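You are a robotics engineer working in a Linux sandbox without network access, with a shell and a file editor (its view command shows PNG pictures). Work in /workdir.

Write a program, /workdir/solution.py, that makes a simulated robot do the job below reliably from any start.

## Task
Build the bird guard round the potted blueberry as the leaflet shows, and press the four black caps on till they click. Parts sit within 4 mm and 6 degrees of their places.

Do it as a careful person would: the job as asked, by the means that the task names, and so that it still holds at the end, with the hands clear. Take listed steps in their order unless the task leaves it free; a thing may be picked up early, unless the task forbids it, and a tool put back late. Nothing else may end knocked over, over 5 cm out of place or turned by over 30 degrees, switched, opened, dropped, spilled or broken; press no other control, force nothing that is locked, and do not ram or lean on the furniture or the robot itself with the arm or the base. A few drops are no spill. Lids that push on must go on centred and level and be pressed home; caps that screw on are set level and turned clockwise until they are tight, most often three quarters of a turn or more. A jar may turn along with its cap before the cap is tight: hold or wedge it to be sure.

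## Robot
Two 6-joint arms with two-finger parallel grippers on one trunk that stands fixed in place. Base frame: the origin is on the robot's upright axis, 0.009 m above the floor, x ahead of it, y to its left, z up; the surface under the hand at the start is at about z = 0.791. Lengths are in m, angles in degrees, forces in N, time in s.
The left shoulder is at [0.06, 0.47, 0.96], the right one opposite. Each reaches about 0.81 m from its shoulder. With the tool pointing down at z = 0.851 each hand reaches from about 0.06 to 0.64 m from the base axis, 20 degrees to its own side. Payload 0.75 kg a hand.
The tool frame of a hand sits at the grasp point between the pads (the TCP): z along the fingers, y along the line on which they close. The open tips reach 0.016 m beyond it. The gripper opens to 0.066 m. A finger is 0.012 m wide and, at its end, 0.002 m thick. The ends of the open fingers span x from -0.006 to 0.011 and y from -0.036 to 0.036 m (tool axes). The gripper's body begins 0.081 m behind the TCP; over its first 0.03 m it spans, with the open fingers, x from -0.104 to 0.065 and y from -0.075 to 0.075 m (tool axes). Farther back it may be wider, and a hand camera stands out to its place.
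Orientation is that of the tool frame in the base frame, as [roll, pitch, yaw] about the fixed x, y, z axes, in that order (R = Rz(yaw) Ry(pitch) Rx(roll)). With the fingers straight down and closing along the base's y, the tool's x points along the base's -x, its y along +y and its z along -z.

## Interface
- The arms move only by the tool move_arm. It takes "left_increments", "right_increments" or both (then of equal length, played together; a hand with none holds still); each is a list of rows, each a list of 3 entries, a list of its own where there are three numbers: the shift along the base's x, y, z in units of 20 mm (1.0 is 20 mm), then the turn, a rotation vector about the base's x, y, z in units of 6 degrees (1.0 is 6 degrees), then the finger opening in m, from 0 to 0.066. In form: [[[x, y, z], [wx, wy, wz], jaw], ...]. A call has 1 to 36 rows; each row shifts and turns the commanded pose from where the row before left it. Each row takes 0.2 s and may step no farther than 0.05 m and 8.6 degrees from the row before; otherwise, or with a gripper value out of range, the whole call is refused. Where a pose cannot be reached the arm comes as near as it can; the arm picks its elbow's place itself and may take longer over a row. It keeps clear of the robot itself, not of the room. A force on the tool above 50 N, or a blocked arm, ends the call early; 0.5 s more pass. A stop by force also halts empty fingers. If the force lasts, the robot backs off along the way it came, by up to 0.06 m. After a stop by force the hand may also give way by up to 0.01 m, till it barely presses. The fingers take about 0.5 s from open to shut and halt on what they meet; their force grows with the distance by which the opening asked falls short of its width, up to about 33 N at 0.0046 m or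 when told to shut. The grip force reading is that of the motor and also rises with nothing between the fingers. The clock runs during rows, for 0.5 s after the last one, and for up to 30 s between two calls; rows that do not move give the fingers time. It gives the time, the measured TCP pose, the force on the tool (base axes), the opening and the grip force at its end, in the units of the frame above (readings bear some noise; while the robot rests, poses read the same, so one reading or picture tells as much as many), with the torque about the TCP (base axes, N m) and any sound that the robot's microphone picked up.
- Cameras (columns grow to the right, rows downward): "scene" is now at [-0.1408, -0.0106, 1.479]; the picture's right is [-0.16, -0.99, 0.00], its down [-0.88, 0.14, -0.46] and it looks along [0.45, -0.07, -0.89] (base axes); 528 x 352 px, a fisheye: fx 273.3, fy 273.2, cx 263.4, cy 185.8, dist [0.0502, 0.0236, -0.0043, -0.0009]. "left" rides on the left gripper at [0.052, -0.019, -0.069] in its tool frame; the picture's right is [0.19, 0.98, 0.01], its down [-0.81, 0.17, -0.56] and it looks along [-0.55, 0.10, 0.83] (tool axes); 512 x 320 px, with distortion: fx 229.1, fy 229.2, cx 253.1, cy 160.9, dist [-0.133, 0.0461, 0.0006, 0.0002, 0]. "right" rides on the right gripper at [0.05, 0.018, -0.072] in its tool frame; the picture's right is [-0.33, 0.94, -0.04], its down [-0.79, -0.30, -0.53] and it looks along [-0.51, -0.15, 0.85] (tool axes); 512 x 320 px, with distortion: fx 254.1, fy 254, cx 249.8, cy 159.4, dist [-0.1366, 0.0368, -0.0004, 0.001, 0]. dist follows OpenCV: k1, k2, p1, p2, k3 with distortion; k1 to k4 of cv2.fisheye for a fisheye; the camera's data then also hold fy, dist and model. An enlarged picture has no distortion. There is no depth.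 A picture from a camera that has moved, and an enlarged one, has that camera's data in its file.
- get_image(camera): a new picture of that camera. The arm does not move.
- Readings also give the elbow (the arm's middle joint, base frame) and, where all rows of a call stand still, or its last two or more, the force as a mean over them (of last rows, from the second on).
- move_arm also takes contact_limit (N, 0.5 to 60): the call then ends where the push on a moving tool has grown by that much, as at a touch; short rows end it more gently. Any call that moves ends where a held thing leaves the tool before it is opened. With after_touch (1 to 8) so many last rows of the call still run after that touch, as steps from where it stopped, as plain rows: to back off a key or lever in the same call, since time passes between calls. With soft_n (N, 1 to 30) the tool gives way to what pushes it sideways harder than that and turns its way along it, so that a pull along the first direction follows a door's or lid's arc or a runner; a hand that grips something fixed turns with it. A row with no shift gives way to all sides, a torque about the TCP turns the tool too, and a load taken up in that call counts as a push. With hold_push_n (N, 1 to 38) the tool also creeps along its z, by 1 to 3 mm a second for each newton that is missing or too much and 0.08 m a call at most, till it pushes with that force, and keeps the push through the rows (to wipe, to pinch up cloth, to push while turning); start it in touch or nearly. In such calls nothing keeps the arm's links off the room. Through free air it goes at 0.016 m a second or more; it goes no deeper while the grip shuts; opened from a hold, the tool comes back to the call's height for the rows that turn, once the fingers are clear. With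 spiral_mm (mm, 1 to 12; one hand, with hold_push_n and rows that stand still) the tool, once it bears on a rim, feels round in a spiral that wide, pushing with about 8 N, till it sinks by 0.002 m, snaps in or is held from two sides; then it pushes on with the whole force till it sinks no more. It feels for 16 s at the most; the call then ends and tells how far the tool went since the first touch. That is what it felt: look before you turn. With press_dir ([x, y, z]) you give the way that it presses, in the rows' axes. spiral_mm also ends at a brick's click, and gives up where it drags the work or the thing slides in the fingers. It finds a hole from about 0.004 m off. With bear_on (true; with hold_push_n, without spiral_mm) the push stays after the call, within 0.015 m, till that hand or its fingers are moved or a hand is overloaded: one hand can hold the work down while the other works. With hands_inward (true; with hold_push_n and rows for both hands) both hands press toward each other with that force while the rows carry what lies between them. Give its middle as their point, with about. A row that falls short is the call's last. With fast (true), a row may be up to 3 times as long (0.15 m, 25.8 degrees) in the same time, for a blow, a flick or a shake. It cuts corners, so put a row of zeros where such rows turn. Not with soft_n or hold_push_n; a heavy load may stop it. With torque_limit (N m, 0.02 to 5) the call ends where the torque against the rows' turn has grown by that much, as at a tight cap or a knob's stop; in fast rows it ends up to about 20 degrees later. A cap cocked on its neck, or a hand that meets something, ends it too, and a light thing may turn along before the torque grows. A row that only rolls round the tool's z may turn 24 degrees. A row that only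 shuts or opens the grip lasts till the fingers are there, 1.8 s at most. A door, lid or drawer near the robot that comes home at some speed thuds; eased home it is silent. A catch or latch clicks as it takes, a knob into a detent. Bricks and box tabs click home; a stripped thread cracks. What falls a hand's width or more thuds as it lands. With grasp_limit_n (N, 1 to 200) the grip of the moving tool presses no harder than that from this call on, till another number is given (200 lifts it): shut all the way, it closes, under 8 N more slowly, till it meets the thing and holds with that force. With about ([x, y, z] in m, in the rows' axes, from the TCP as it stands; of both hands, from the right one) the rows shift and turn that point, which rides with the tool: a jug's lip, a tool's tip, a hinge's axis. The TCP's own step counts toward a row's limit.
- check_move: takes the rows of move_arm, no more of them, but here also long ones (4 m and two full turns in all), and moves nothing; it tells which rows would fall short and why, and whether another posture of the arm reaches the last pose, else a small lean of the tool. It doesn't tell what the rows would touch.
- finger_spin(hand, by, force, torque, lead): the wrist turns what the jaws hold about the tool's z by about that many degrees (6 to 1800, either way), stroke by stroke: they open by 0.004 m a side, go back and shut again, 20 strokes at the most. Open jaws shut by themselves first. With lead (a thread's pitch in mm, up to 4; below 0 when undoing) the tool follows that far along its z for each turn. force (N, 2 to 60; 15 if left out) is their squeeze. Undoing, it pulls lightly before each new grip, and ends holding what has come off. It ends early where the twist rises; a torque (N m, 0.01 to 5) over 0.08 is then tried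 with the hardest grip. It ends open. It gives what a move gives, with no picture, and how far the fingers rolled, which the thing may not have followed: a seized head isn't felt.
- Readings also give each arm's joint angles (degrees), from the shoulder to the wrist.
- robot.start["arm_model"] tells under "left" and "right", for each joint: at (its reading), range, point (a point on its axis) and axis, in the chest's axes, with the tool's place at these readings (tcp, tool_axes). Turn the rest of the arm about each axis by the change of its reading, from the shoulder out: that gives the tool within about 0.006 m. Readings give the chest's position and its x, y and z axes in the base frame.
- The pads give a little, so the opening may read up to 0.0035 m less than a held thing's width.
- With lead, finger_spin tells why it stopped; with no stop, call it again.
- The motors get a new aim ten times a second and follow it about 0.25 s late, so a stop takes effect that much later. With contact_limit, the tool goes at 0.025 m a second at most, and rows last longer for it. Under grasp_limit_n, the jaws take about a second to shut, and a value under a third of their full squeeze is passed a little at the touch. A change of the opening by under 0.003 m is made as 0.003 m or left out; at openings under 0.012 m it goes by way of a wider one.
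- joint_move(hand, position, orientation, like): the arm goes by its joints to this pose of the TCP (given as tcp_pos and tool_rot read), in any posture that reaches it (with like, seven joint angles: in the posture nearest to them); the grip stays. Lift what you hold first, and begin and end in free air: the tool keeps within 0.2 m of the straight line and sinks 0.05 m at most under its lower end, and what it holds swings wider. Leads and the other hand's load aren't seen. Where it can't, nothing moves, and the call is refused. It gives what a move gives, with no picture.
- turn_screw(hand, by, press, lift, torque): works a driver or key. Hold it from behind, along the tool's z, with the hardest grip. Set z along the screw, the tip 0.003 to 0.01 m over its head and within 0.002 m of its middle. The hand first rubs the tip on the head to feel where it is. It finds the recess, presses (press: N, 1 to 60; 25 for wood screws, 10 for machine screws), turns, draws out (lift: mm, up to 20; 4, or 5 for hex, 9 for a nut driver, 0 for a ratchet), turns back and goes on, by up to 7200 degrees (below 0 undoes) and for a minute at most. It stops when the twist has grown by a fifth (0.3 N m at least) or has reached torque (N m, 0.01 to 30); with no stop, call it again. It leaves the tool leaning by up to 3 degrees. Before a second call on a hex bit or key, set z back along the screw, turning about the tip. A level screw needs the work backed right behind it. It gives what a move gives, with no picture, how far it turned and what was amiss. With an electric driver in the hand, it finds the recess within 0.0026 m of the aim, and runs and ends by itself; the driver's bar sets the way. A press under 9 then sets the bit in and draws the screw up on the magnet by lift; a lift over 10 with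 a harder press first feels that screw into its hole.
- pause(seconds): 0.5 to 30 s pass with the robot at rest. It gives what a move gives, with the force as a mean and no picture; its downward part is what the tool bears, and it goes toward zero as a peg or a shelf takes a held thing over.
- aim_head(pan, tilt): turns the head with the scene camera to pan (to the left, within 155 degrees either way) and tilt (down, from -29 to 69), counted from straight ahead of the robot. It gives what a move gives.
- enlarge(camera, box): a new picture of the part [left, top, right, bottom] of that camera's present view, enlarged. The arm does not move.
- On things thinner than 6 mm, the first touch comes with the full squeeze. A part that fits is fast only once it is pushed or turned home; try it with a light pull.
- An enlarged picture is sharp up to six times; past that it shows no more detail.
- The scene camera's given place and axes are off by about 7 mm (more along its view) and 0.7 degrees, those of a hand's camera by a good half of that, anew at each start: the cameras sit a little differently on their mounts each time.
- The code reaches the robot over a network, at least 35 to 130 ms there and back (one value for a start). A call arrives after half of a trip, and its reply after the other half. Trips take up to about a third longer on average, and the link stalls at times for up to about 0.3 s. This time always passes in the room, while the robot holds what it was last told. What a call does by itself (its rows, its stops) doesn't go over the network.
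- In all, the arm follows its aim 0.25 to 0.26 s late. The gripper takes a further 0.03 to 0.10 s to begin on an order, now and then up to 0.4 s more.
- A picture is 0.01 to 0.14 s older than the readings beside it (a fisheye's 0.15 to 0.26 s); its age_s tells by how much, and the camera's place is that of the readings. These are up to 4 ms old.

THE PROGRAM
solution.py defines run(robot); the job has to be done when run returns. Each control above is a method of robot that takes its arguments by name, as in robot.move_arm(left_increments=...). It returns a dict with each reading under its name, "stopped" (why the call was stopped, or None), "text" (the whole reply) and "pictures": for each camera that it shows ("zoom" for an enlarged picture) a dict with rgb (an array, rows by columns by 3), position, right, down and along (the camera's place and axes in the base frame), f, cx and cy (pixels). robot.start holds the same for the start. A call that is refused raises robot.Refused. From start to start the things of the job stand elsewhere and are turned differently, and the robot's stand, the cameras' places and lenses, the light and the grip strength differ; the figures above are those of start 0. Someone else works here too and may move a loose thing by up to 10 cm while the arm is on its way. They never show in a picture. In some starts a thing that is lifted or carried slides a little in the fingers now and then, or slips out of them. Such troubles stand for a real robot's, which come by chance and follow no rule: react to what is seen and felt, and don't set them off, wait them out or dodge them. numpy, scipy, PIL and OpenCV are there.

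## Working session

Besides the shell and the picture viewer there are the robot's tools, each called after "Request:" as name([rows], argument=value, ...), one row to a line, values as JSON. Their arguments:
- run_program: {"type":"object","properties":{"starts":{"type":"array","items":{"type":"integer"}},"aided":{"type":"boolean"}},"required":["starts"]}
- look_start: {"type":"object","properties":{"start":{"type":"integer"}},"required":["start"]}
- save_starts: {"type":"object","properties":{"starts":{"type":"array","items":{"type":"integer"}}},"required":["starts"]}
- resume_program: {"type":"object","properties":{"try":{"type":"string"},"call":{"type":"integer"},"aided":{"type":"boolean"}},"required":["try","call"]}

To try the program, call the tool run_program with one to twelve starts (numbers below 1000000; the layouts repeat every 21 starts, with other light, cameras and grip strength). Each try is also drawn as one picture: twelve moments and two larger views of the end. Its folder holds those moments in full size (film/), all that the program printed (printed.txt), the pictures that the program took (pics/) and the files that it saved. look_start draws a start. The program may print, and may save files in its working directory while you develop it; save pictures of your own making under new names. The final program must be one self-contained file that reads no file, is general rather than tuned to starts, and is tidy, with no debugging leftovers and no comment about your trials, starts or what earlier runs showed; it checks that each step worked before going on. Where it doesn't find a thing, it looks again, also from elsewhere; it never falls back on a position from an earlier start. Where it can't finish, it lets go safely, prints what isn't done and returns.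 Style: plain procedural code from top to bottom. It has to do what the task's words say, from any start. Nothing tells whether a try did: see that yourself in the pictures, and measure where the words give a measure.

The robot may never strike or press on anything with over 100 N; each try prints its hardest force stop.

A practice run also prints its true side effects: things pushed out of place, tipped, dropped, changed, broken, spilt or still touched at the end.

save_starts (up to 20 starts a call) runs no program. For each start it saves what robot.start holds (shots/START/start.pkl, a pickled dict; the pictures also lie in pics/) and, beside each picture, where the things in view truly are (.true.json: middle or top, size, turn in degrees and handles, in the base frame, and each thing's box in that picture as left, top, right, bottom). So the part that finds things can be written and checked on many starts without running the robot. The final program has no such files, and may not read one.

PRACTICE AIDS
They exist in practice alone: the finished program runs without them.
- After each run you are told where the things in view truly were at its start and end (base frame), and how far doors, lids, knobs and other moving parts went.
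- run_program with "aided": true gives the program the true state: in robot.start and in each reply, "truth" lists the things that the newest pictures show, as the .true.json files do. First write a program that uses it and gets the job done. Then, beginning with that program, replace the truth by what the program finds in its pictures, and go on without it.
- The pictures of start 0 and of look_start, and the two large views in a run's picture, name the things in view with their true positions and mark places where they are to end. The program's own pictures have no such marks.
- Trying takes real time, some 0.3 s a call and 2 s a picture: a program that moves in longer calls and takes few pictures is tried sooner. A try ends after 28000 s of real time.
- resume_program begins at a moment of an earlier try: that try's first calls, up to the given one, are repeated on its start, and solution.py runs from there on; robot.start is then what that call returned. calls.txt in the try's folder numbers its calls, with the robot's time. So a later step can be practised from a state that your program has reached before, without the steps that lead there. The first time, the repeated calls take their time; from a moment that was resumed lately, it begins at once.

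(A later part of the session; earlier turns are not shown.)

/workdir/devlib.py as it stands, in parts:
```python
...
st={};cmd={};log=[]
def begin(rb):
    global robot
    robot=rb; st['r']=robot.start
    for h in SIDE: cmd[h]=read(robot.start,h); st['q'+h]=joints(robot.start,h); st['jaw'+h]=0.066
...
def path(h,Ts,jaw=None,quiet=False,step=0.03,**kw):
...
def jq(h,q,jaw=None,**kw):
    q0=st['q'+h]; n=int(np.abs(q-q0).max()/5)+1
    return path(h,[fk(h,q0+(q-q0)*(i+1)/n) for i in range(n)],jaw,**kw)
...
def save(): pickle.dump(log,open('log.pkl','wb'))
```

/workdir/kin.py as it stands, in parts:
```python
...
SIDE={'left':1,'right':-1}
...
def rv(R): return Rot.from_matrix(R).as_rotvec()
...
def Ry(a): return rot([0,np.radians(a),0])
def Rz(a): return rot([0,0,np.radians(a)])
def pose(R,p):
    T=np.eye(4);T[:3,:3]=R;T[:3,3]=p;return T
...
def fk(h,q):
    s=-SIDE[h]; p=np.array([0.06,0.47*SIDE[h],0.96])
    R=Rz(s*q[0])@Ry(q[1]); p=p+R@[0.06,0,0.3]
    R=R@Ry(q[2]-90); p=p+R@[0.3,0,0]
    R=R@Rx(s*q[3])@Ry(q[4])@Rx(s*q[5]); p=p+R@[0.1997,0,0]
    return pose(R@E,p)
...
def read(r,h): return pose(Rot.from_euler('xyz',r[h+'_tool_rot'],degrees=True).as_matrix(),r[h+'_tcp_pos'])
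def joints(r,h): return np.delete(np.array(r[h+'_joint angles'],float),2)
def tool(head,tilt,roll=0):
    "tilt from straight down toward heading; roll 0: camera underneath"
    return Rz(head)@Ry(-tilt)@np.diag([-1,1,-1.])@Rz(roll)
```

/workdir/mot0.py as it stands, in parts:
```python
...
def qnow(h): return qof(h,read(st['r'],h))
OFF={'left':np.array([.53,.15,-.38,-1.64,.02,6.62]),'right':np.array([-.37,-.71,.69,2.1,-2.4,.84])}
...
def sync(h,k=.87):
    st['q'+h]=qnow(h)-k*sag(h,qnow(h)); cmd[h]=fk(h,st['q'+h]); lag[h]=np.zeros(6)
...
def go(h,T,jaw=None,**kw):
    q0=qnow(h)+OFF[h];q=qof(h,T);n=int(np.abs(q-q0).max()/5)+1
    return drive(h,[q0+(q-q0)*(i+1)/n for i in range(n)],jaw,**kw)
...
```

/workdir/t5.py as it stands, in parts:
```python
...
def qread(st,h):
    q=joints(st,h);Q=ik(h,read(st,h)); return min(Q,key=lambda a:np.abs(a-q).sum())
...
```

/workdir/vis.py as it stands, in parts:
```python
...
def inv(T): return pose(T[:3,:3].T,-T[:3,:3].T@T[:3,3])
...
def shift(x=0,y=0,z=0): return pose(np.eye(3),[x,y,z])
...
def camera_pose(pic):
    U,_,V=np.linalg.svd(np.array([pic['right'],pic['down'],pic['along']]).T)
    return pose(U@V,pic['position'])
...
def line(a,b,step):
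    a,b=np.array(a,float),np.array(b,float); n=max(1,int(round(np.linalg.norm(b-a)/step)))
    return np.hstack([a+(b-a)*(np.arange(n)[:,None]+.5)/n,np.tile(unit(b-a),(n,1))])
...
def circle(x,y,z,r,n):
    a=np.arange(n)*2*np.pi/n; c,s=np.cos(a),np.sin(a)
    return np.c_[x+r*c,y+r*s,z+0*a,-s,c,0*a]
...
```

View /workdir/v/a.png

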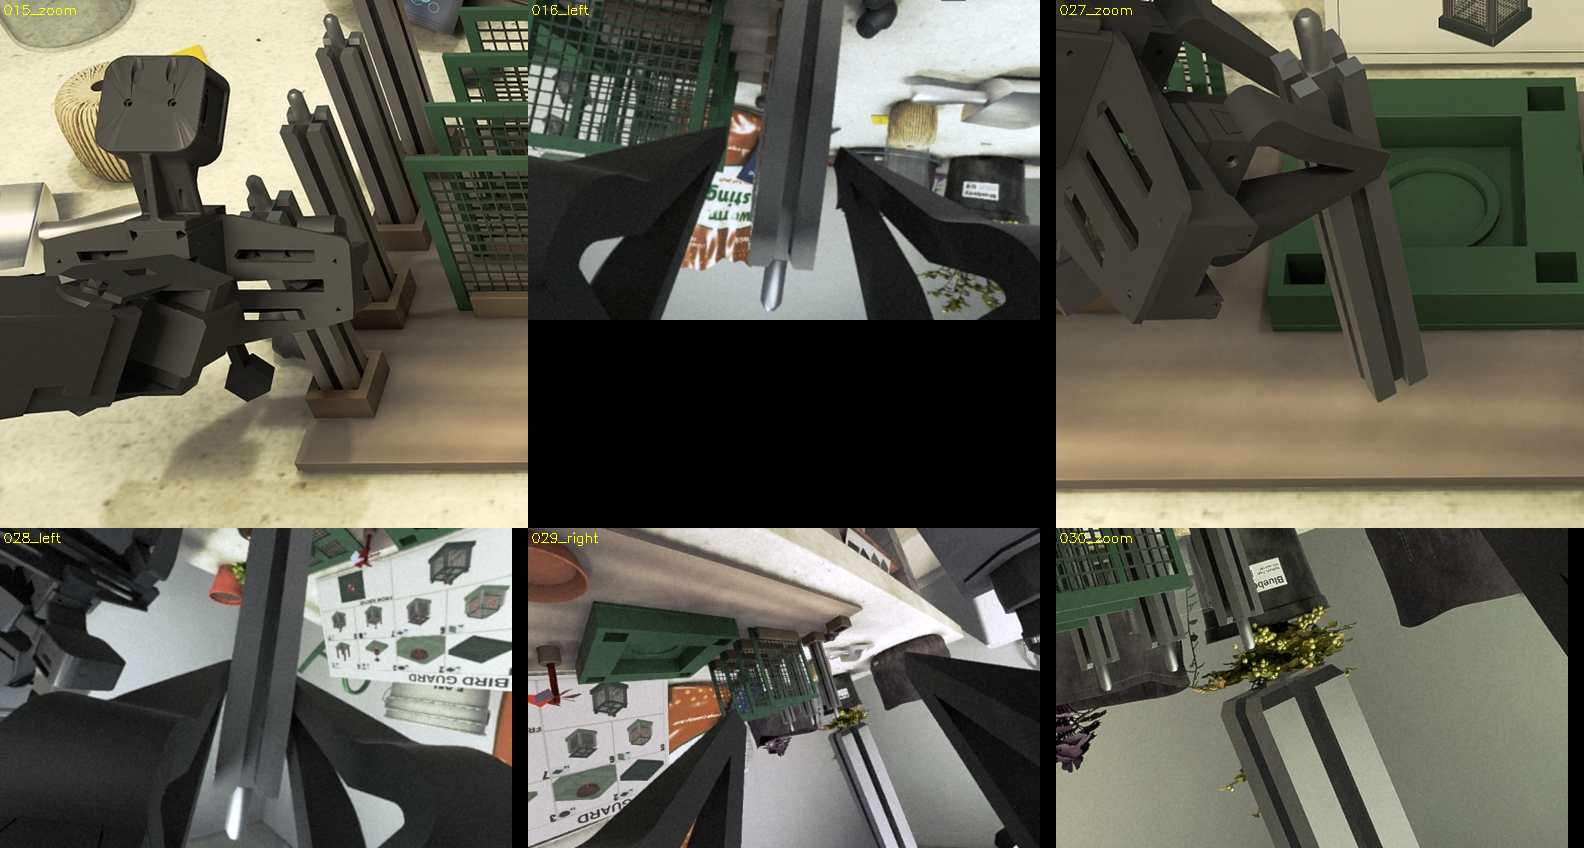

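```bash
cd /workdir
cat > truth.py <<'E'
import json,glob,pickle,numpy as np
def things(n):
    out=[]
    for f in sorted(glob.glob(f'shots/{n}/pics/*true*')):
        j=json.load(open(f)); j=j if isinstance(j,list) else j['things']
        for t in j:
            if 'centre' in t and not any(t['name']==o['name'] and np.allclose(t['centre'],o['centre'],atol=.003) for o in out): out.append(t)
    return out
STARTS=sorted(int(d.split('/')[1]) for d in glob.glob('shots/*/start.pkl'))
E
python3 - <<'E'
exec(open('truth.py').read())
oth={}
for n in sorted(STARTS,key=lambda n:(n%21,n)):
    T=things(n);g=lambda s:[t for t in T if t['name']==s]
    b=g('guard base')
    if not b: print(n,'no base');continue
    b=b[0];sz=lambda s,i,ref:('%.3f'%(g(s)[0]['size'][i]/ref) if g(s) else '  -  ')
    print('%2d %2d'%(n%21,n),b['centre'],b['yaw']+90,sz('guard base',0,.1805),sz('guard board',0,.6663),sz('grooved post',2,.1894),sz('mesh panel',2,.1408),sz('mesh roof',0,.1686),sz('potted blueberry',2,.1497),sz('little saucer',0,.0684),sz('bird scarer',2,.0734),sz('post cap',2,.0317))
    for t in T:
        if t['name'] not in('guard base','guard board','grooved post','mesh panel','mesh roof','potted blueberry','little saucer','bird scarer','post cap'): oth.setdefault(t['name'],[]).append((n,*(1000*(np.array(t['centre'])-b['centre'])[:2]).round().astype(int).tolist(),round(t['foot_top_z'][1]-b['foot_top_z'][0],2)))
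for k,v in oth.items(): print(k,[x for x in v if abs(x[2])<650 and x[1]<260])
E
```

```text
0 no base
21 no base
42 no base
1 no base
22 no base
43 no base
2 no base
23 no base
44 no base
3 no base
24 no base
45 no base
 4  4 [0.527, 0.025, 0.831] 0.0 1.008 1.009 1.008 1.009 1.008 1.009 1.009 1.008 1.009
25 no base
 4 46 [0.527, 0.025, 0.831] 0.0 1.008 1.009 1.008 1.009 1.008 1.009 1.009 1.008 1.009
5 no base
 6  6 [0.492, -0.042, 0.831] -2.0 1.003   -   1.008 1.009 1.008 1.009 1.009 1.008 1.009
 6 27 [0.492, -0.042, 0.831] -2.0 1.003   -   1.008 1.009 1.008 1.009 1.009 1.008 1.009
 6 48 [0.492, -0.042, 0.831] -2.0 1.003   -   1.008 1.009 1.008 1.009 1.009 1.008 1.009
7 no base
49 no base
9 no base
30 no base
12 no base
33 no base
13 13 [0.501, -0.091, 0.824] -6.0 0.986   -   0.987 0.987 0.991 0.989 0.994 0.981 1.009
34 no base
14 no base
35 no base
15 no base
36 no base
16 no base
37 no base
18 no base
39 no base
19 no base
40 no base
```

```bash
cd /workdir && cat >> truth.py <<'E'
def frame(n):
    "base centre, board z, yaw, scale from the posts/roof"
    T=[t for m in STARTS if m%21==n%21 for t in things(m)];g=lambda s:[t for t in T if t['name']==s]
    k=g('grooved post')[0]['size'][2]/.1894; r=g('mesh roof')[0]; s=(g('bird scarer') or [None])[0]
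    P=np.array(sorted({tuple(t['centre'][:2]) for t in g('grooved post')})); d=P[-1]-P[0]; yaw=np.arctan2(d[1],d[0]); R=np.array([[np.cos(yaw),-np.sin(yaw)],[np.sin(yaw),np.cos(yaw)]])
    c=(P[0]+P[-1])/2-R@[-.0325,.3145]*k/1.0086
    return c,g('grooved post')[0]['foot_top_z'][0],np.degrees(yaw),k,R,T
E
python3 - <<'E'
exec(open('truth.py').read())
oth={}
for n in sorted({n%21 for n in STARTS}):
    c,z,yaw,k,R,T=frame(n);g=lambda s:[t for t in T if t['name']==s]
    sz=lambda s,i,ref:('%.3f'%(g(s)[0]['size'][i]/ref/k) if g(s) else '  -  ')
    L=lambda s:sorted({tuple((R.T@(np.array(t['centre'][:2])-c)/k*200).round().astype(int)*5) for t in g(s)})
    f=lambda s:' '.join('%d,%d'%p for p in L(s))
    print('%2d'%n,c.round(3),z,'%.0f k%.3f'%(yaw,k),sz('guard base',0,.1805),sz('mesh roof',0,.1686),sz('potted blueberry',2,.1497),sz('post cap',2,.0317),'sau',f('little saucer'),'pot',f('potted blueberry'),'roof',f('mesh roof'),'caps',f('post cap'))
    for t in T:
        if t['name'] not in('guard base','guard board','grooved post','mesh panel','mesh roof','potted blueberry','little saucer','bird scarer','post cap'): oth.setdefault(t['name'],set()).add((n,*(100*R.T@(np.array(t['centre'][:2])-c)).round().astype(int).tolist(),round(100*(t['foot_top_z'][1]-z))))
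for k,v in oth.items(): print(k,' '.join('%d:(%d,%d)h%d'%x for x in sorted(v) if abs(x[2])<70 and x[1]<36))
E
```

```text
 0 [ 0.539 -0.016] 0.803 4 k1.008   -   1.000 1.000 1.001 sau -140,-135 pot -140,-240 roof 10,-245 10,-240 caps -210,190 -210,195 -205,190 -180,350 -140,80 -105,395 -105,400
 1 [0.506 0.004] 0.809 4 k1.040   -   1.004 1.002 1.001 sau -135,-135 pot -140,-245 roof 15,-245 caps -205,50 -180,285 -150,130 180,125 205,130
 2 [ 0.453 -0.133] 0.811 1 k1.024   -   1.002 0.998 1.016 sau -140,-135 pot -140,-240 roof 10,-240 caps -225,195 -210,355 -205,210 -205,220 -190,360 -180,385 -135,190 -125,350 -115,185
 3 [ 0.565 -0.032] 0.803 6 k1.035   -   1.003 1.001 1.006 sau -140,-135 pot -140,-240 roof 10,-245 caps -210,150 -205,155 -140,250 -140,255 -135,365 -115,365 -115,370 35,360
 4 [0.528 0.025] 0.815 0 k1.008 1.000 1.000 1.000 1.001 sau -140,-135 pot -140,-245 roof 10,-245 caps -150,355 -145,360 -95,360 -70,380 180,290
 5 [ 0.527 -0.065] 0.819 -5 k1.040   -   0.998 0.995 1.001 sau -135,-135 pot -165,-305 roof 15,-245 caps -215,-90 -215,105 -175,225 -135,160
 6 [ 0.495 -0.042] 0.815 -2 k1.008 0.994 1.000 1.000 1.001 sau -140,-135 pot -140,-240 roof 10,-245 caps -95,370 -90,370 -40,380 -40,385 -40,390 125,255 125,340
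 7 [0.48  0.005] 0.809 -2 k1.035   -   0.997 0.994 1.006 sau -140,-135 pot -175,-320 roof 10,-240 caps -220,135 -215,300 135,260 200,190
 9 [0.516 0.014] 0.816 4 k1.035   -   1.003 1.001 1.006 sau -140,-135 pot -140,-240 roof 10,-245 caps -220,-120 -220,-115 -215,270 -215,275 -210,130 -160,30
12 [ 0.485 -0.096] 0.818 -5 k1.061   -   1.000 0.995 1.011 sau -135,-135 pot -140,-240 roof 10,-245 15,-245 caps -210,100 -205,100 -175,220 -170,290 -140,110
13 [ 0.503 -0.091] 0.808 -6 k0.987 0.999 1.003 1.001 1.022 sau -140,-135 pot -140,-320 roof 15,-245 caps -210,255 -110,140 -100,370 155,165
14 [ 0.542 -0.109] 0.821 -0 k1.024   -   0.996 0.998 1.016 sau -140,-135 pot -140,-240 roof 10,-240 caps -225,130 -210,140 -160,400 -155,140 -150,365 135,230
15 [ 0.447 -0.094] 0.803 -1 k1.045   -   0.999 0.997 0.996 sau -140,-135 pot -145,-305 roof 10,-245 caps -225,40 -215,40 -180,120 -115,125 80,375 80,385
16 [ 0.527 -0.031] 0.81 -6 k0.987   -   1.003 1.001 0.990 sau -135,-135 pot -145,-320 roof 15,-245 caps -230,265 -225,250 -220,60 -160,365 5,400
18 [ 0.486 -0.087] 0.818 1 k1.008   -   1.000 1.000 1.001 sau -180,120 pot -140,-245 roof 15,-240 caps -215,35 -210,35 -180,320 -80,395 -75,390 130,160 135,150
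19 [0.488 0.004] 0.82 -1 k1.035   -   0.997 0.994 1.006 sau -140,-135 pot -155,-310 roof 15,-240 caps -215,0 -215,5 -180,70 -80,370 135,275
sown clay pot 
bottle cap 16:(-15,62)h32
```

```bash
cd /workdir && cat > exp6.py <<'E'
def run(robot):
    t0=time.time();begin(robot);out=[]
    for h in SIDE: OFF[h]*=0; sync(h); go(h,pose(tool(0,0),[0.3,0.5*SIDE[h],1.1]))
    h='left'; go(h,pose(tool(-20,55),[.47,.09,1.08])); q=st['q'+h].copy()
    rng=np.random.default_rng(0)
    steps=[[4,2,2,8,8,8],[-4,-2,-2,-8,-8,-8]]+[np.array([.04,.2,.12,.08,.08,.08])*s for s in [1]*14+[-1]*14]+[rng.normal(0,.4,6)*[.3,0,0,1,1,1] for i in range(14)]
    for d in steps:
        q+=d; jq(h,q,quiet=True); a=qnow(h); st['r']=robot.pause(seconds=.7); out.append([q.copy(),a,qnow(h)])
    np.save('o.npy',np.array(out)); print(t0,time.time()-t0)
    print({k:v for k,v in robot.enlarge(camera='left',box=[200,50,300,110])['pictures']['zoom'].items() if k!='rgb'})
E
cat kin.py vis.py devlib.py mot0.py exp6.py > solution.py
```

```text
(no output)
```

Request:
run_program(starts=[4,5,6], aided=true)

```text
start 4: the program ran to its end; ended at 105 s after 92 calls; force stops 0; side effects: none; picture: runs/012_start4/film.png
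truly, at the start (base frame, m): grooved post middle [0.601, 0.34, 0.91], turned 90.0 degrees; mesh panel middle [0.604, 0.223, 0.886], turned -90.0 degrees; grooved post middle [0.53, 0.34, 0.91], turned 90.0 degrees; mesh panel middle [0.555, 0.223, 0.886], turned -90.0 degrees; grooved post middle [0.459, 0.34, 0.91], turned -86.0 degrees; mesh panel middle [0.506, 0.222, 0.886], turned -90.0 degrees; grooved post middle [0.388, 0.339, 0.91], turned 90.0 degrees; mesh panel middle [0.457, 0.222, 0.886], turned -90.0 degrees; little saucer middle [0.39, -0.113, 0.824], turned -90.0 degrees; potted blueberry middle [0.389, -0.221, 0.89], turned -90.0 degrees; mesh roof middle [0.542, -0.221, 0.831], turned -90.0 degrees; bird scarer middle [0.56, -0.097, 0.852], turned -90.0 degrees; post cap middle [0.456, 0.407, 0.814], turned -64.0 degrees; post cap middle [0.43, 0.387, 0.814], turned 175.0 degrees; guard board middle [0.489, 0.025, 0.819], turned -90.0 degrees; guard base middle [0.527, 0.025, 0.831], turned -90.0 degrees
truly, at the end (base frame, m): mesh panel middle [0.604, 0.223, 0.886], turned -90.0 degrees; grooved post middle [0.53, 0.34, 0.91], turned 90.0 degrees; mesh panel middle [0.555, 0.223, 0.886], turned -90.0 degrees; grooved post middle [0.459, 0.34, 0.91], turned -86.0 degrees; mesh panel middle [0.506, 0.222, 0.886], turned -90.0 degrees; grooved post middle [0.388, 0.339, 0.91], turned 90.0 degrees; mesh panel middle [0.457, 0.222, 0.886], turned -90.0 degrees; little saucer middle [0.39, -0.113, 0.824], turned -90.0 degrees; potted blueberry middle [0.389, -0.221, 0.89], turned -90.0 degrees; mesh roof middle [0.542, -0.221, 0.831], turned -90.0 degrees; bird scarer middle [0.56, -0.097, 0.852], turned -90.0 degrees; post cap middle [0.456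, 0.407, 0.814], turned -64.0 degrees; post cap middle [0.43, 0.387, 0.814], turned 175.0 degrees; guard base middle [0.527, 0.025, 0.831], turned -90.0 degrees; guard board middle [0.489, 0.025, 0.819], turned -90.0 degrees; sown clay pot middle [0.501, -0.502, 0.848], turned -128.0 degrees
truly, parts that move: small spray bottle trigger turns from 0 (shut) to 20 (open) degrees: -0 at the start, -0 to -0 on the way, -0 at the end
1799130687.6117191 72.72090983390808
{'position': array([0.39, 0.1 , 1.08]), 'right': array([ 0.24,  0.96, -0.16]), 'down': array([0.06, 0.14, 0.99]), 'along': array([ 0.97, -0.25, -0.03]), 'f': 1098.6, 'cx': 250.9, 'cy': 601.0, 'age_s': 0.037}

start 5: the program ran to its end; ended at 105 s after 92 calls; force stops 0; side effects: none; picture: runs/012_start5/film.png
truly, at the start (base frame, m): grooved post middle [0.631, 0.252, 0.918], turned 173.0 degrees; mesh panel middle [0.625, 0.132, 0.892], turned -95.0 degrees; grooved post middle [0.558, 0.258, 0.918], turned 85.0 degrees; mesh panel middle [0.577, 0.136, 0.892], turned -95.0 degrees; grooved post middle [0.485, 0.265, 0.918], turned 85.0 degrees; mesh panel middle [0.527, 0.14, 0.892], turned -95.0 degrees; grooved post middle [0.413, 0.271, 0.918], turned -97.0 degrees; mesh panel middle [0.476, 0.144, 0.892], turned -95.0 degrees; little saucer middle [0.373, -0.192, 0.828], turned -95.0 degrees; potted blueberry middle [0.327, -0.363, 0.897], turned -128.0 degrees; mesh roof middle [0.519, -0.317, 0.836], turned -95.0 degrees; bird scarer middle [0.549, -0.192, 0.857], turned -95.0 degrees; post cap middle [0.365, 0.186, 0.832], turned 83.0 degrees; post cap middle [0.313, 0.062, 0.819], turned 146.0 degrees; post cap middle [0.402, 0.116, 0.832], turned -29.0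 degrees; post cap middle [0.296, -0.136, 0.819], turned -108.0 degrees
truly, at the end (base frame, m): grooved post middle [0.631, 0.252, 0.918], turned 173.0 degrees; mesh panel middle [0.625, 0.132, 0.892], turned -95.0 degrees; grooved post middle [0.558, 0.258, 0.918], turned 85.0 degrees; mesh panel middle [0.577, 0.136, 0.892], turned -95.0 degrees; grooved post middle [0.485, 0.265, 0.918], turned 85.0 degrees; mesh panel middle [0.527, 0.14, 0.892], turned -95.0 degrees; grooved post middle [0.413, 0.271, 0.918], turned -97.0 degrees; mesh panel middle [0.476, 0.144, 0.892], turned -95.0 degrees; little saucer middle [0.373, -0.192, 0.828], turned -95.0 degrees; potted blueberry middle [0.327, -0.363, 0.897], turned -128.0 degrees; mesh roof middle [0.519, -0.317, 0.836], turned -95.0 degrees; bird scarer middle [0.549, -0.192, 0.857], turned -95.0 degrees; post cap middle [0.365, 0.186, 0.832], turned 83.0 degrees; post cap middle [0.313, 0.062, 0.819], turned 146.0 degrees; post cap middle [0.402, 0.116, 0.832], turned -29.0 degrees; post cap middle [0.296, -0.136, 0.819], turned -108.0 degrees
1799130696.4748216 77.4190001487732
{'position': array([0.39, 0.1 , 1.07]), 'right': array([ 0.26,  0.95, -0.2 ]), 'down': array([-0.06,  0.22,  0.97]), 'along': array([ 0.96, -0.24,  0.11]), 'f': 1093.8, 'cx': 246.5, 'cy': 551.8, 'age_s': 0.133}

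start 6: the program ran to its end; ended at 111 s after 92 calls; force stops 0; side effects: none; picture: runs/012_start6/film.png
truly, at the start (base frame, m): grooved post middle [0.578, 0.269, 0.91], turned 88.0 degrees; mesh panel middle [0.579, 0.152, 0.886], turned -92.0 degrees; grooved post middle [0.507, 0.272, 0.91], turned 88.0 degrees; mesh panel middle [0.532, 0.154, 0.886], turned -92.0 degrees; grooved post middle [0.436, 0.274, 0.91], turned 88.0 degrees; mesh panel middle [0.48, 0.155, 0.886], turned -92.0 degrees; grooved post middle [0.365, 0.276, 0.91], turned -2.0 degrees; mesh panel middle [0.434, 0.157, 0.886], turned -92.0 degrees; little saucer middle [0.351, -0.174, 0.824], turned -92.0 degrees; potted blueberry middle [0.346, -0.282, 0.89], turned -92.0 degrees; mesh roof middle [0.498, -0.288, 0.831], turned -92.0 degrees; bird scarer middle [0.521, -0.166, 0.852], turned -92.0 degrees; post cap middle [0.631, 0.299, 0.815], turned -133.0 degrees; post cap middle [0.409, 0.333, 0.815], turned 174.0 degrees; post cap middle [0.468, 0.344, 0.815], turned 140.0 degrees; guard base middle [0.492, -0.042, 0.831], turned -92.0 degrees
truly, at the end (base frame, m): grooved post middle [0.578, 0.269, 0.91], turned 88.0 degrees; mesh panel middle [0.579, 0.152, 0.886], turned -92.0 degrees; grooved post middle [0.507, 0.272, 0.91], turned 88.0 degrees; mesh panel middle [0.532, 0.154, 0.886], turned -92.0 degrees; grooved post middle [0.436, 0.274, 0.91], turned 88.0 degrees; mesh panel middle [0.48, 0.155, 0.886], turned -92.0 degrees; grooved post middle [0.365, 0.276, 0.91], turned -2.0 degrees; mesh panel middle [0.434, 0.157, 0.886], turned -92.0 degrees; little saucer middle [0.351, -0.174, 0.824], turned -92.0 degrees; potted blueberry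 middle [0.346, -0.282, 0.89], turned -92.0 degrees; mesh roof middle [0.498, -0.288, 0.831], turned -92.0 degrees; bird scarer middle [0.521, -0.166, 0.852], turned -92.0 degrees; post cap middle [0.631, 0.299, 0.815], turned -133.0 degrees; post cap middle [0.409, 0.333, 0.815], turned 174.0 degrees; post cap middle [0.468, 0.344, 0.815], turned 140.0 degrees; guard base middle [0.492, -0.042, 0.831], turned -92.0 degrees
1799130693.93986 80.28334331512451
{'position': array([0.39, 0.11, 1.07]), 'right': array([ 0.28,  0.93, -0.23]), 'down': array([-0.06,  0.25,  0.97]), 'along': array([ 0.96, -0.25,  0.13]), 'f': 1153.4, 'cx': 275.2, 'cy': 567.6, 'age_s': 0.023}
```

```bash
cd /workdir; python3 - <<'E'
import numpy as np
np.set_printoptions(precision=2,suppress=True,linewidth=200)
import cv2
im=np.full((3*260,6*260,3),255,np.uint8)
for r,n in enumerate((4,5,6)):
    o=np.load(f'runs/012_start{n}/o.npy')
    print(n,'late',(o[:2,2]-o[:2,1]).ravel(),(o[30:,2]-o[30:,1]).std(0),'half width',((o[0,0]-o[0,2])-(o[1,0]-o[1,2]))/2)
    for j in range(6):
        x=o[1:,0,j]-o[1,0,j];y=o[1:,2,j]-o[1,2,j];s=[100,70,100,70,70,70][j];P=np.c_[j*260+(30 if j in(1,2) else 110)+x*s,r*260+(230 if j in(1,2) else 150)-y*s].astype(np.int32)
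        cv2.polylines(im,[P[28:]],False,(255,160,160));cv2.polylines(im,[P[:29]],False,(0,0,255))
        for p in P: cv2.circle(im,tuple(map(int,p)),2,(0,0,0),-1)
cv2.imwrite('v/a.png',im)
import pickle;p=pickle.load(open('shots/4/start.pkl','rb'))['pictures'];print([(p[c]['right'].tolist(),p[c]['position'].tolist()) for c in p])
E
```

```text
4 late [ 0.04 -0.04  0.16 -0.08  0.08  0.29 -0.   -0.02  0.   -0.06 -0.1  -0.08] [0.01 0.02 0.04 0.09 0.05 0.06] half width [ 0.12  0.8   0.13  0.47  0.39 -0.12]
5 late [-0.01  0.04 -0.06  0.28  0.25 -0.02  0.05  0.04 -0.14 -0.17  0.13  0.12] [0.01 0.01 0.02 0.03 0.03 0.05] half width [ 0.18  0.85  0.08  0.15  0.29 -0.07]
6 late [-0.02 -0.02  0.03  0.14 -0.01 -0.02  0.02 -0.02  0.04 -0.17 -0.06  0.16] [0.03 0.01 0.02 0.14 0.07 0.1 ] half width [0.12 0.76 0.44 0.31 0.25 0.04]
[([0.3022, -0.9533, 0.0], [-0.1254, 0.0259, 1.5009]), ([0.3427, 0.9391, 0.0225], [0.232, -0.0106, 1.1052]), ([-0.188, 0.9819, 0.0251], [0.3415, 0.4449, 1.1888])]
```

View /workdir/v/a.png

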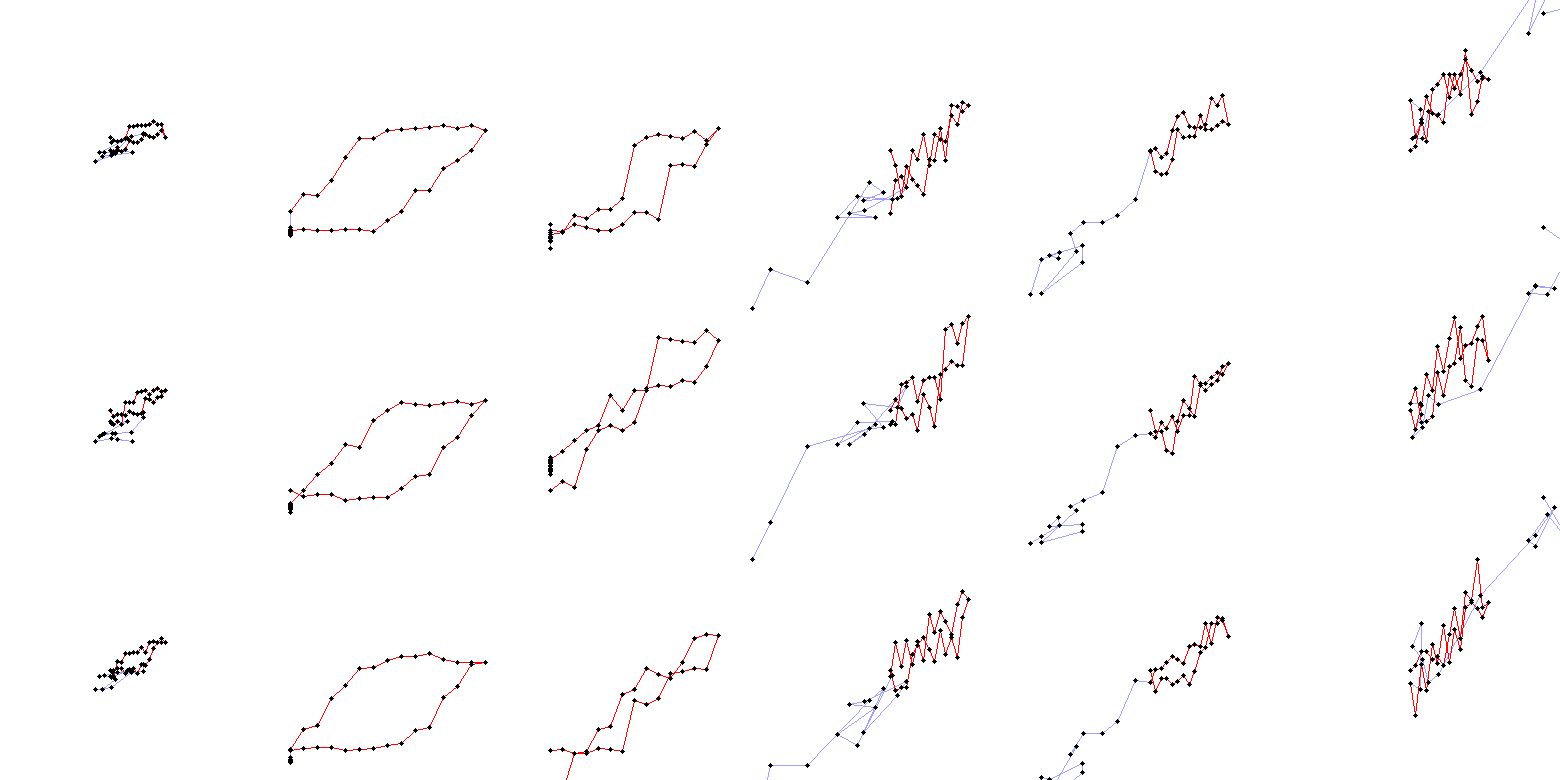

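```bash
cd /workdir && python3 - <<'E'
exec(open('t5.py').read().split("if __name__")[0])
L=[l for n in ('008','009') for l in pickle.load(open(f'runs/{n}_start4/log.pkl','rb'))]
d=lambda A,B:np.r_[1000*(A-B)[:3,3],np.degrees(rv(A[:3,:3]@B[:3,:3].T))]
np.set_printoptions(precision=3)
for h in SIDE:
    M=[l for l in L if l['tag']=='move' and l['hand']==h]
    print(h,len(M),'ik-joints',np.std([qread(l['state'],h)-joints(l['state'],h) for l in M],0),'fk-read',np.std([d(fk(h,joints(l['state'],h)),read(l['state'],h)) for l in M],0))
    P=[l for l in L if l.get('cam')==h]
    for nm,f in(('read',lambda l:read(l['state'],h)),('fk',lambda l:fk(h,joints(l['state'],h)))):
        X=[inv(f(l))@camera_pose(l['pic']) for l in P]; print('  cam vs',nm,len(X),np.std([d(x,X[0]) for x in X],0))
    s=-SIDE[h]
    el=lambda q:np.array([.06,.47*SIDE[h],.96])+Rz(s*q[0])@Ry(q[1])@[.06,0,.3]
    e=[1000*(el(joints(l['state'],h))-l['state'][h+'_elbow']) for l in M];print('  elbow',np.mean(e,0),np.std(e,0))
M=[l for l in pickle.load(open(f'runs/009_start4/log.pkl','rb')) if l['tag']=='move' and l['hand']=='right']
for l in M[3:12]: print(l['state']['left_tcp_pos'],l['state']['left_tool_rot'],l['state']['left_joint angles'],l['state']['left_elbow'],l['state']['chest position'])
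E
```

```text
left 23 ik-joints [0.042 0.044 0.048 0.089 0.059 0.089] fk-read [0.287 0.206 0.344 0.063 0.053 0.06 ]
  cam vs read 20 [0.192 0.222 0.252 0.104 0.079 0.062]
  cam vs fk 20 [0.329 0.364 0.289 0.108 0.078 0.071]
  elbow [ 0.179 -0.088 -0.069] [0.35  0.41  0.374]
right 81 ik-joints [0.029 0.042 0.055 0.064 0.06  0.07 ] fk-read [0.205 0.244 0.373 0.051 0.05  0.048]
  cam vs read 51 [0.178 0.185 0.146 0.054 0.052 0.059]
  cam vs fk 51 [0.256 0.305 0.297 0.055 0.069 0.066]
  elbow [ 0.423  0.416 -0.077] [0.309 0.412 0.251]
[0.3014, 0.4994, 1.0967] [-179.6, -0.5, 179.8] [-7.3, -21.2, 0.0, 104.4, 0.4, 97.3, -7.5] [0.0081, 0.463, 1.2611] [0.0, -0.0001, 0.96]
[0.3014, 0.4994, 1.0967] [-179.6, -0.5, 179.8] [-7.3, -21.2, 0.0, 104.4, 0.4, 97.3, -7.5] [0.0081, 0.463, 1.2611] [0.0, -0.0001, 0.96]
[0.3014, 0.4994, 1.0968] [-179.6, -0.5, 179.8] [-7.3, -21.2, 0.0, 104.4, 0.4, 97.3, -7.5] [0.0081, 0.463, 1.2611] [0.0, -0.0001, 0.96]
[0.3014, 0.4994, 1.0968] [-179.6, -0.5, 179.8] [-7.3, -21.2, 0.0, 104.4, 0.4, 97.3, -7.5] [0.0081, 0.463, 1.2611] [0.0, -0.0001, 0.96]
[0.3014, 0.4994, 1.0968] [-179.6, -0.5, 179.8] [-7.3, -21.2, 0.0, 104.4, 0.4, 97.3, -7.5] [0.0081, 0.463, 1.2611] [0.0, -0.0001, 0.96]
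[0.3014, 0.4994, 1.0968] [-179.6, -0.5, 179.8] [-7.3, -21.2, 0.0, 104.4, 0.4, 97.3, -7.5] [0.0081, 0.463, 1.2611] [0.0, -0.0001, 0.96]
[0.3014, 0.4994, 1.0968] [-179.6, -0.5, 179.8] [-7.3, -21.2, 0.0, 104.4, 0.4, 97.3, -7.5] [0.0081, 0.463, 1.2611] [0.0, -0.0001, 0.96]
[0.3014, 0.4994, 1.0968] [-179.6, -0.5, 179.8] [-7.3, -21.2, 0.0, 104.4, 0.4, 97.3, -7.5] [0.0081, 0.463, 1.2611] [0.0, -0.0001, 0.96]
[0.3014, 0.4994, 1.0968] [-179.6, -0.5, 179.8] [-7.3, -21.2, 0.0, 104.4, 0.4, 97.3, -7.5] [0.0081, 0.463, 1.2611] [0.0, -0.0001, 0.96]
```

```bash
cd /workdir && python3 - <<'E'
exec(open('t5.py').read().split("if __name__")[0])
o=np.load('runs/012_start5/o.npy')
for c,a,b in o[1:30]:
    C,B=fk('left',c),fk('left',b)
    print(c-o[1,0],b-o[1,2],Rot.from_matrix(B[:3,:3]).as_euler('xyz',degrees=True),1000*(B-C)[:3,3])
E
sed -n 8,12p runs/012_start5/calls.txt | cut -c1-400
```

```text
[0. 0. 0. 0. 0. 0.] [0. 0. 0. 0. 0. 0.] [179.   53.8 158.8] [ -0.8   -2.56 -24.7 ]
[0.04 0.2  0.12 0.08 0.08 0.08] [-0.07 -0.09  0.08  0.15 -0.31 -0.27] [179.1  53.9 158.6] [ -0.5   -2.66 -21.1 ]
[0.08 0.4  0.24 0.16 0.16 0.16] [-0.05 -0.06  0.02  0.02 -0.31  0.06] [179.4  54.  159. ] [  0.    -2.66 -17.59]
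[0.12 0.6  0.36 0.24 0.24 0.24] [-0.05 -0.07  0.4  -0.12 -0.57  0.5 ] [179.7  53.9 159.3] [ -0.18  -2.29 -16.7 ]
[0.16 0.8  0.48 0.32 0.32 0.32] [-0.05 -0.15  0.6  -0.07 -0.63  0.27] [179.4  53.8 158.9] [ -0.34  -1.72 -14.3 ]
[0.2 1.  0.6 0.4 0.4 0.4] [-0.02 -0.13  0.65 -0.29 -0.16  0.91] [179.5  53.6 159.6] [  0.    -0.07 -12.21]
[0.24 1.2  0.72 0.48 0.48 0.48] [-0.03 -0.1   0.59  0.22  0.14  0.55] [179.5  53.2 159.7] [ -0.14   0.57 -10.13]
[0.28 1.4  0.84 0.56 0.56 0.56] [-0.05 -0.11  0.68  0.03  0.02  1.02] [179.9  53.3 160.2] [ 0.42  0.79 -7.15]
[0.32 1.6  0.96 0.64 0.64 0.64] [-0.04  0.03  1.02 -0.24 -0.09  1.32] [179.6  53.1 160. ] [ 0.6   1.3  -7.37]
[0.36 1.8  1.08 0.72 0.72 0.72] [0.12 0.2  1.04 0.5  0.35 0.73] [179.3  52.3 159.7] [-1.01  0.99 -7.9 ]
[0.4 2.  1.2 0.8 0.8 0.8] [0.11 0.22 1.03 0.58 0.27 0.92] [179.7  52.3 160.1] [-0.61  0.77 -4.93]
[0.44 2.2  1.32 0.88 0.88 0.88] [0.08 0.61 1.1  0.69 0.37 0.95] [179.4  51.8 160. ] [ 0.11  0.94 -6.46]
[0.48 2.4  1.44 0.96 0.96 0.96] [0.13 0.75 1.08 0.64 0.42 1.19] [179.5  51.7 160.2] [ 0.43  0.59 -4.61]
[0.52 2.6  1.56 1.04 1.04 1.04] [0.14 1.07 1.24 0.63 0.62 1.34] [179.1  51.2 160.1] [ 0.77  1.23 -6.05]
[0.56 2.8  1.68 1.12 1.12 1.12] [0.19 1.28 1.49 1.34 0.67 0.7 ] [178.8  50.4 159.6] [-0.59  0.95 -8.  ]
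[0.52 2.6  1.56 1.04 1.04 1.04] [0.18 1.23 1.6  1.23 0.51 0.99] [179.1  50.5 159.9] [ -1.03   0.93 -10.95]
[0.48 2.4  1.44 0.96 0.96 0.96] [0.21 1.27 1.47 0.96 0.54 1.  ] [178.8  50.7 159.6] [ -0.97   0.59 -13.11]
[0.44 2.2  1.32 0.88 0.88 0.88] [0.19 1.24 1.49 1.22 0.47 0.33] [178.4  50.6 158.9] [ -1.69   0.34 -16.26]
[0.4 2.  1.2 0.8 0.8 0.8] [0.16 1.21 1.5  1.14 0.38 0.43] [178.5  50.7 159. ] [ -1.81   0.37 -18.93]
[0.36 1.8  1.08 0.72 0.72 0.72] [0.19 1.22 1.53 0.16 0.38 1.18] [178.1  51.2 158.9] [ -1.01   0.79 -20.8 ]
[0.32 1.6  0.96 0.64 0.64 0.64] [0.18 1.25 1.   0.46 0.48 0.67] [178.2  51.4 158.8] [ -0.7   -0.6  -20.87]
[0.28 1.4  0.84 0.56 0.56 0.56] [ 0.18  1.14  0.99  0.46 -0.08  0.62] [178.7  51.8 158.8] [ -1.08  -2.31 -22.05]
[0.24 1.2  0.72 0.48 0.48 0.48] [ 0.08  1.    0.79  0.42 -0.08  0.21] [178.4  52.1 158.4] [ -0.44  -2.03 -22.23]
[0.2 1.  0.6 0.4 0.4 0.4] [ 0.07  0.6   0.94  0.12 -0.31  0.54] [178.8  52.6 158.7] [ -1.    -1.77 -21.81]
[0.16 0.8  0.48 0.32 0.32 0.32] [ 0.08  0.65  0.64  0.47 -0.09 -0.09] [178.5  52.5 158.3] [ -1.24  -2.32 -24.  ]
[0.12 0.6  0.36 0.24 0.24 0.24] [-0.14  0.38  0.6   0.4  -0.26 -0.17] [178.7  52.9 158.5] [ -0.18  -1.19 -23.8 ]
[0.08 0.4  0.24 0.16 0.16 0.16] [-0.12  0.22  0.5   0.36 -0.18 -0.18] [178.8  53.1 158.6] [ -0.6   -1.26 -24.59]
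[0.04 0.2  0.12 0.08 0.08 0.08] [-0.15 -0.    0.39 -0.21 -0.4   0.3 ] [179.1  53.8 158.9] [  0.1   -1.46 -23.6 ]
[0. 0. 0. 0. 0. 0.] [-0.11 -0.19  0.3  -0.21 -0.33  0.09] [179.   54.  158.7] [ -0.5   -1.66 -24.3 ]
8 19.7 s move_arm
9 21.0 s pause
10 21.8 s move_arm
11 23.0 s pause
12 23.8 s move_arm
```

```bash
cd /workdir && cat > exp6.py <<'E'
def run(robot):
    t0=time.time();begin(robot);out=[]
    for h in SIDE: OFF[h]*=0; sync(h); go(h,pose(tool(0,0),[0.3,0.5*SIDE[h],1.1]))
    h='left'; go(h,pose(tool(-20,55),[.47,.09,1.08]))
    def rec(): out.append([st['q'+h].copy(),joints(st['r'],h),qnow(h)])
    for i in range(30): path(h,[cmd[h]@pose(Rz(.06),[0,0,0])],quiet=True); rec()
    for i in range(30): path(h,[shift(0,0,-.0001)@cmd[h]],quiet=True); rec()
    for j,d in ((1,.12),(4,.06),(0,.025)):
        for i in range(30): jq(h,st['q'+h]+np.eye(6)[j]*d,quiet=True); rec()
    np.save('o.npy',np.array(out)); print(t0,time.time()-t0)
E
cat kin.py vis.py devlib.py mot0.py exp6.py > solution.py
```

```text
(no output)
```

Request:
run_program(starts=[5], aided=true)

```text
start 5: the program ran to its end; ended at 130 s after 153 calls; force stops 0; side effects: none; picture: runs/013_start5/film.png
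truly, at the start (base frame, m): grooved post middle [0.631, 0.252, 0.918], turned 173.0 degrees; mesh panel middle [0.625, 0.132, 0.892], turned -95.0 degrees; grooved post middle [0.558, 0.258, 0.918], turned 85.0 degrees; mesh panel middle [0.577, 0.136, 0.892], turned -95.0 degrees; grooved post middle [0.485, 0.265, 0.918], turned 85.0 degrees; mesh panel middle [0.527, 0.14, 0.892], turned -95.0 degrees; grooved post middle [0.413, 0.271, 0.918], turned -97.0 degrees; mesh panel middle [0.476, 0.144, 0.892], turned -95.0 degrees; little saucer middle [0.373, -0.192, 0.828], turned -95.0 degrees; potted blueberry middle [0.327, -0.363, 0.897], turned -128.0 degrees; mesh roof middle [0.519, -0.317, 0.836], turned -95.0 degrees; bird scarer middle [0.549, -0.192, 0.857], turned -95.0 degrees; post cap middle [0.365, 0.186, 0.832], turned 83.0 degrees; post cap middle [0.313, 0.062, 0.819], turned 146.0 degrees; post cap middle [0.402, 0.116, 0.832], turned -29.0 degrees; post cap middle [0.296, -0.136, 0.819], turned -108.0 degrees
truly, at the end (base frame, m): grooved post middle [0.631, 0.252, 0.918], turned 173.0 degrees; mesh panel middle [0.625, 0.132, 0.892], turned -95.0 degrees; grooved post middle [0.558, 0.258, 0.918], turned 85.0 degrees; mesh panel middle [0.577, 0.136, 0.892], turned -95.0 degrees; grooved post middle [0.485, 0.265, 0.918], turned 85.0 degrees; mesh panel middle [0.527, 0.14, 0.892], turned -95.0 degrees; grooved post middle [0.413, 0.271, 0.918], turned -97.0 degrees; mesh panel middle [0.476, 0.144, 0.892], turned -95.0 degrees; little saucer middle [0.373, -0.192, 0.828], turned -95.0 degrees; potted blueberry middle [0.327, -0.363, 0.897], turned -128.0 degrees; mesh roof middle [0.519, -0.317, 0.836], turned -95.0 degrees;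 bird scarer middle [0.549, -0.192, 0.857], turned -95.0 degrees; post cap middle [0.365, 0.186, 0.832], turned 83.0 degrees; post cap middle [0.313, 0.062, 0.819], turned 146.0 degrees; post cap middle [0.402, 0.116, 0.832], turned -29.0 degrees; post cap middle [0.296, -0.136, 0.819], turned -108.0 degrees
1799131096.496267 100.80643916130066
```

```bash
cd /workdir && python3 - <<'E'
exec(open('t5.py').read().split("if __name__")[0])
o=np.load('runs/013_start5/o.npy')
C=np.array([[np.r_[1000*(T:=fk('left',q))[:3,3],Rot.from_matrix(T[:3,:3]).as_euler('xyz',degrees=True)%360] for q in r] for r in o])
im=np.full((12*110,1550,3),255,np.uint8)
for j in range(12):
    D=(o-o[0])[:,:,j] if j<6 else (C-C[0])[:,:,j-6]; lo,hi=D.min(),D.max(); s=100/(hi-lo)
    cv2.putText(im,'%s range %.2f'%('q1 q2 q3 q4 q5 q6 x y z roll pitch yaw'.split()[j],hi-lo),(2,j*110+14),0,.5,(0,0,0))
    for k,c in enumerate([(0,160,0),(0,0,255),(255,0,0)]):
        cv2.polylines(im,[np.c_[np.arange(150)*10+20,j*110+105-(D[:,k]-lo)*s].astype(np.int32)],False,c)
for i in range(5): cv2.line(im,(i*300+15,0),(i*300+15,2000),(200,200,200))
cv2.imwrite('v/a.png',im)
E
```

```text
(no output)
```

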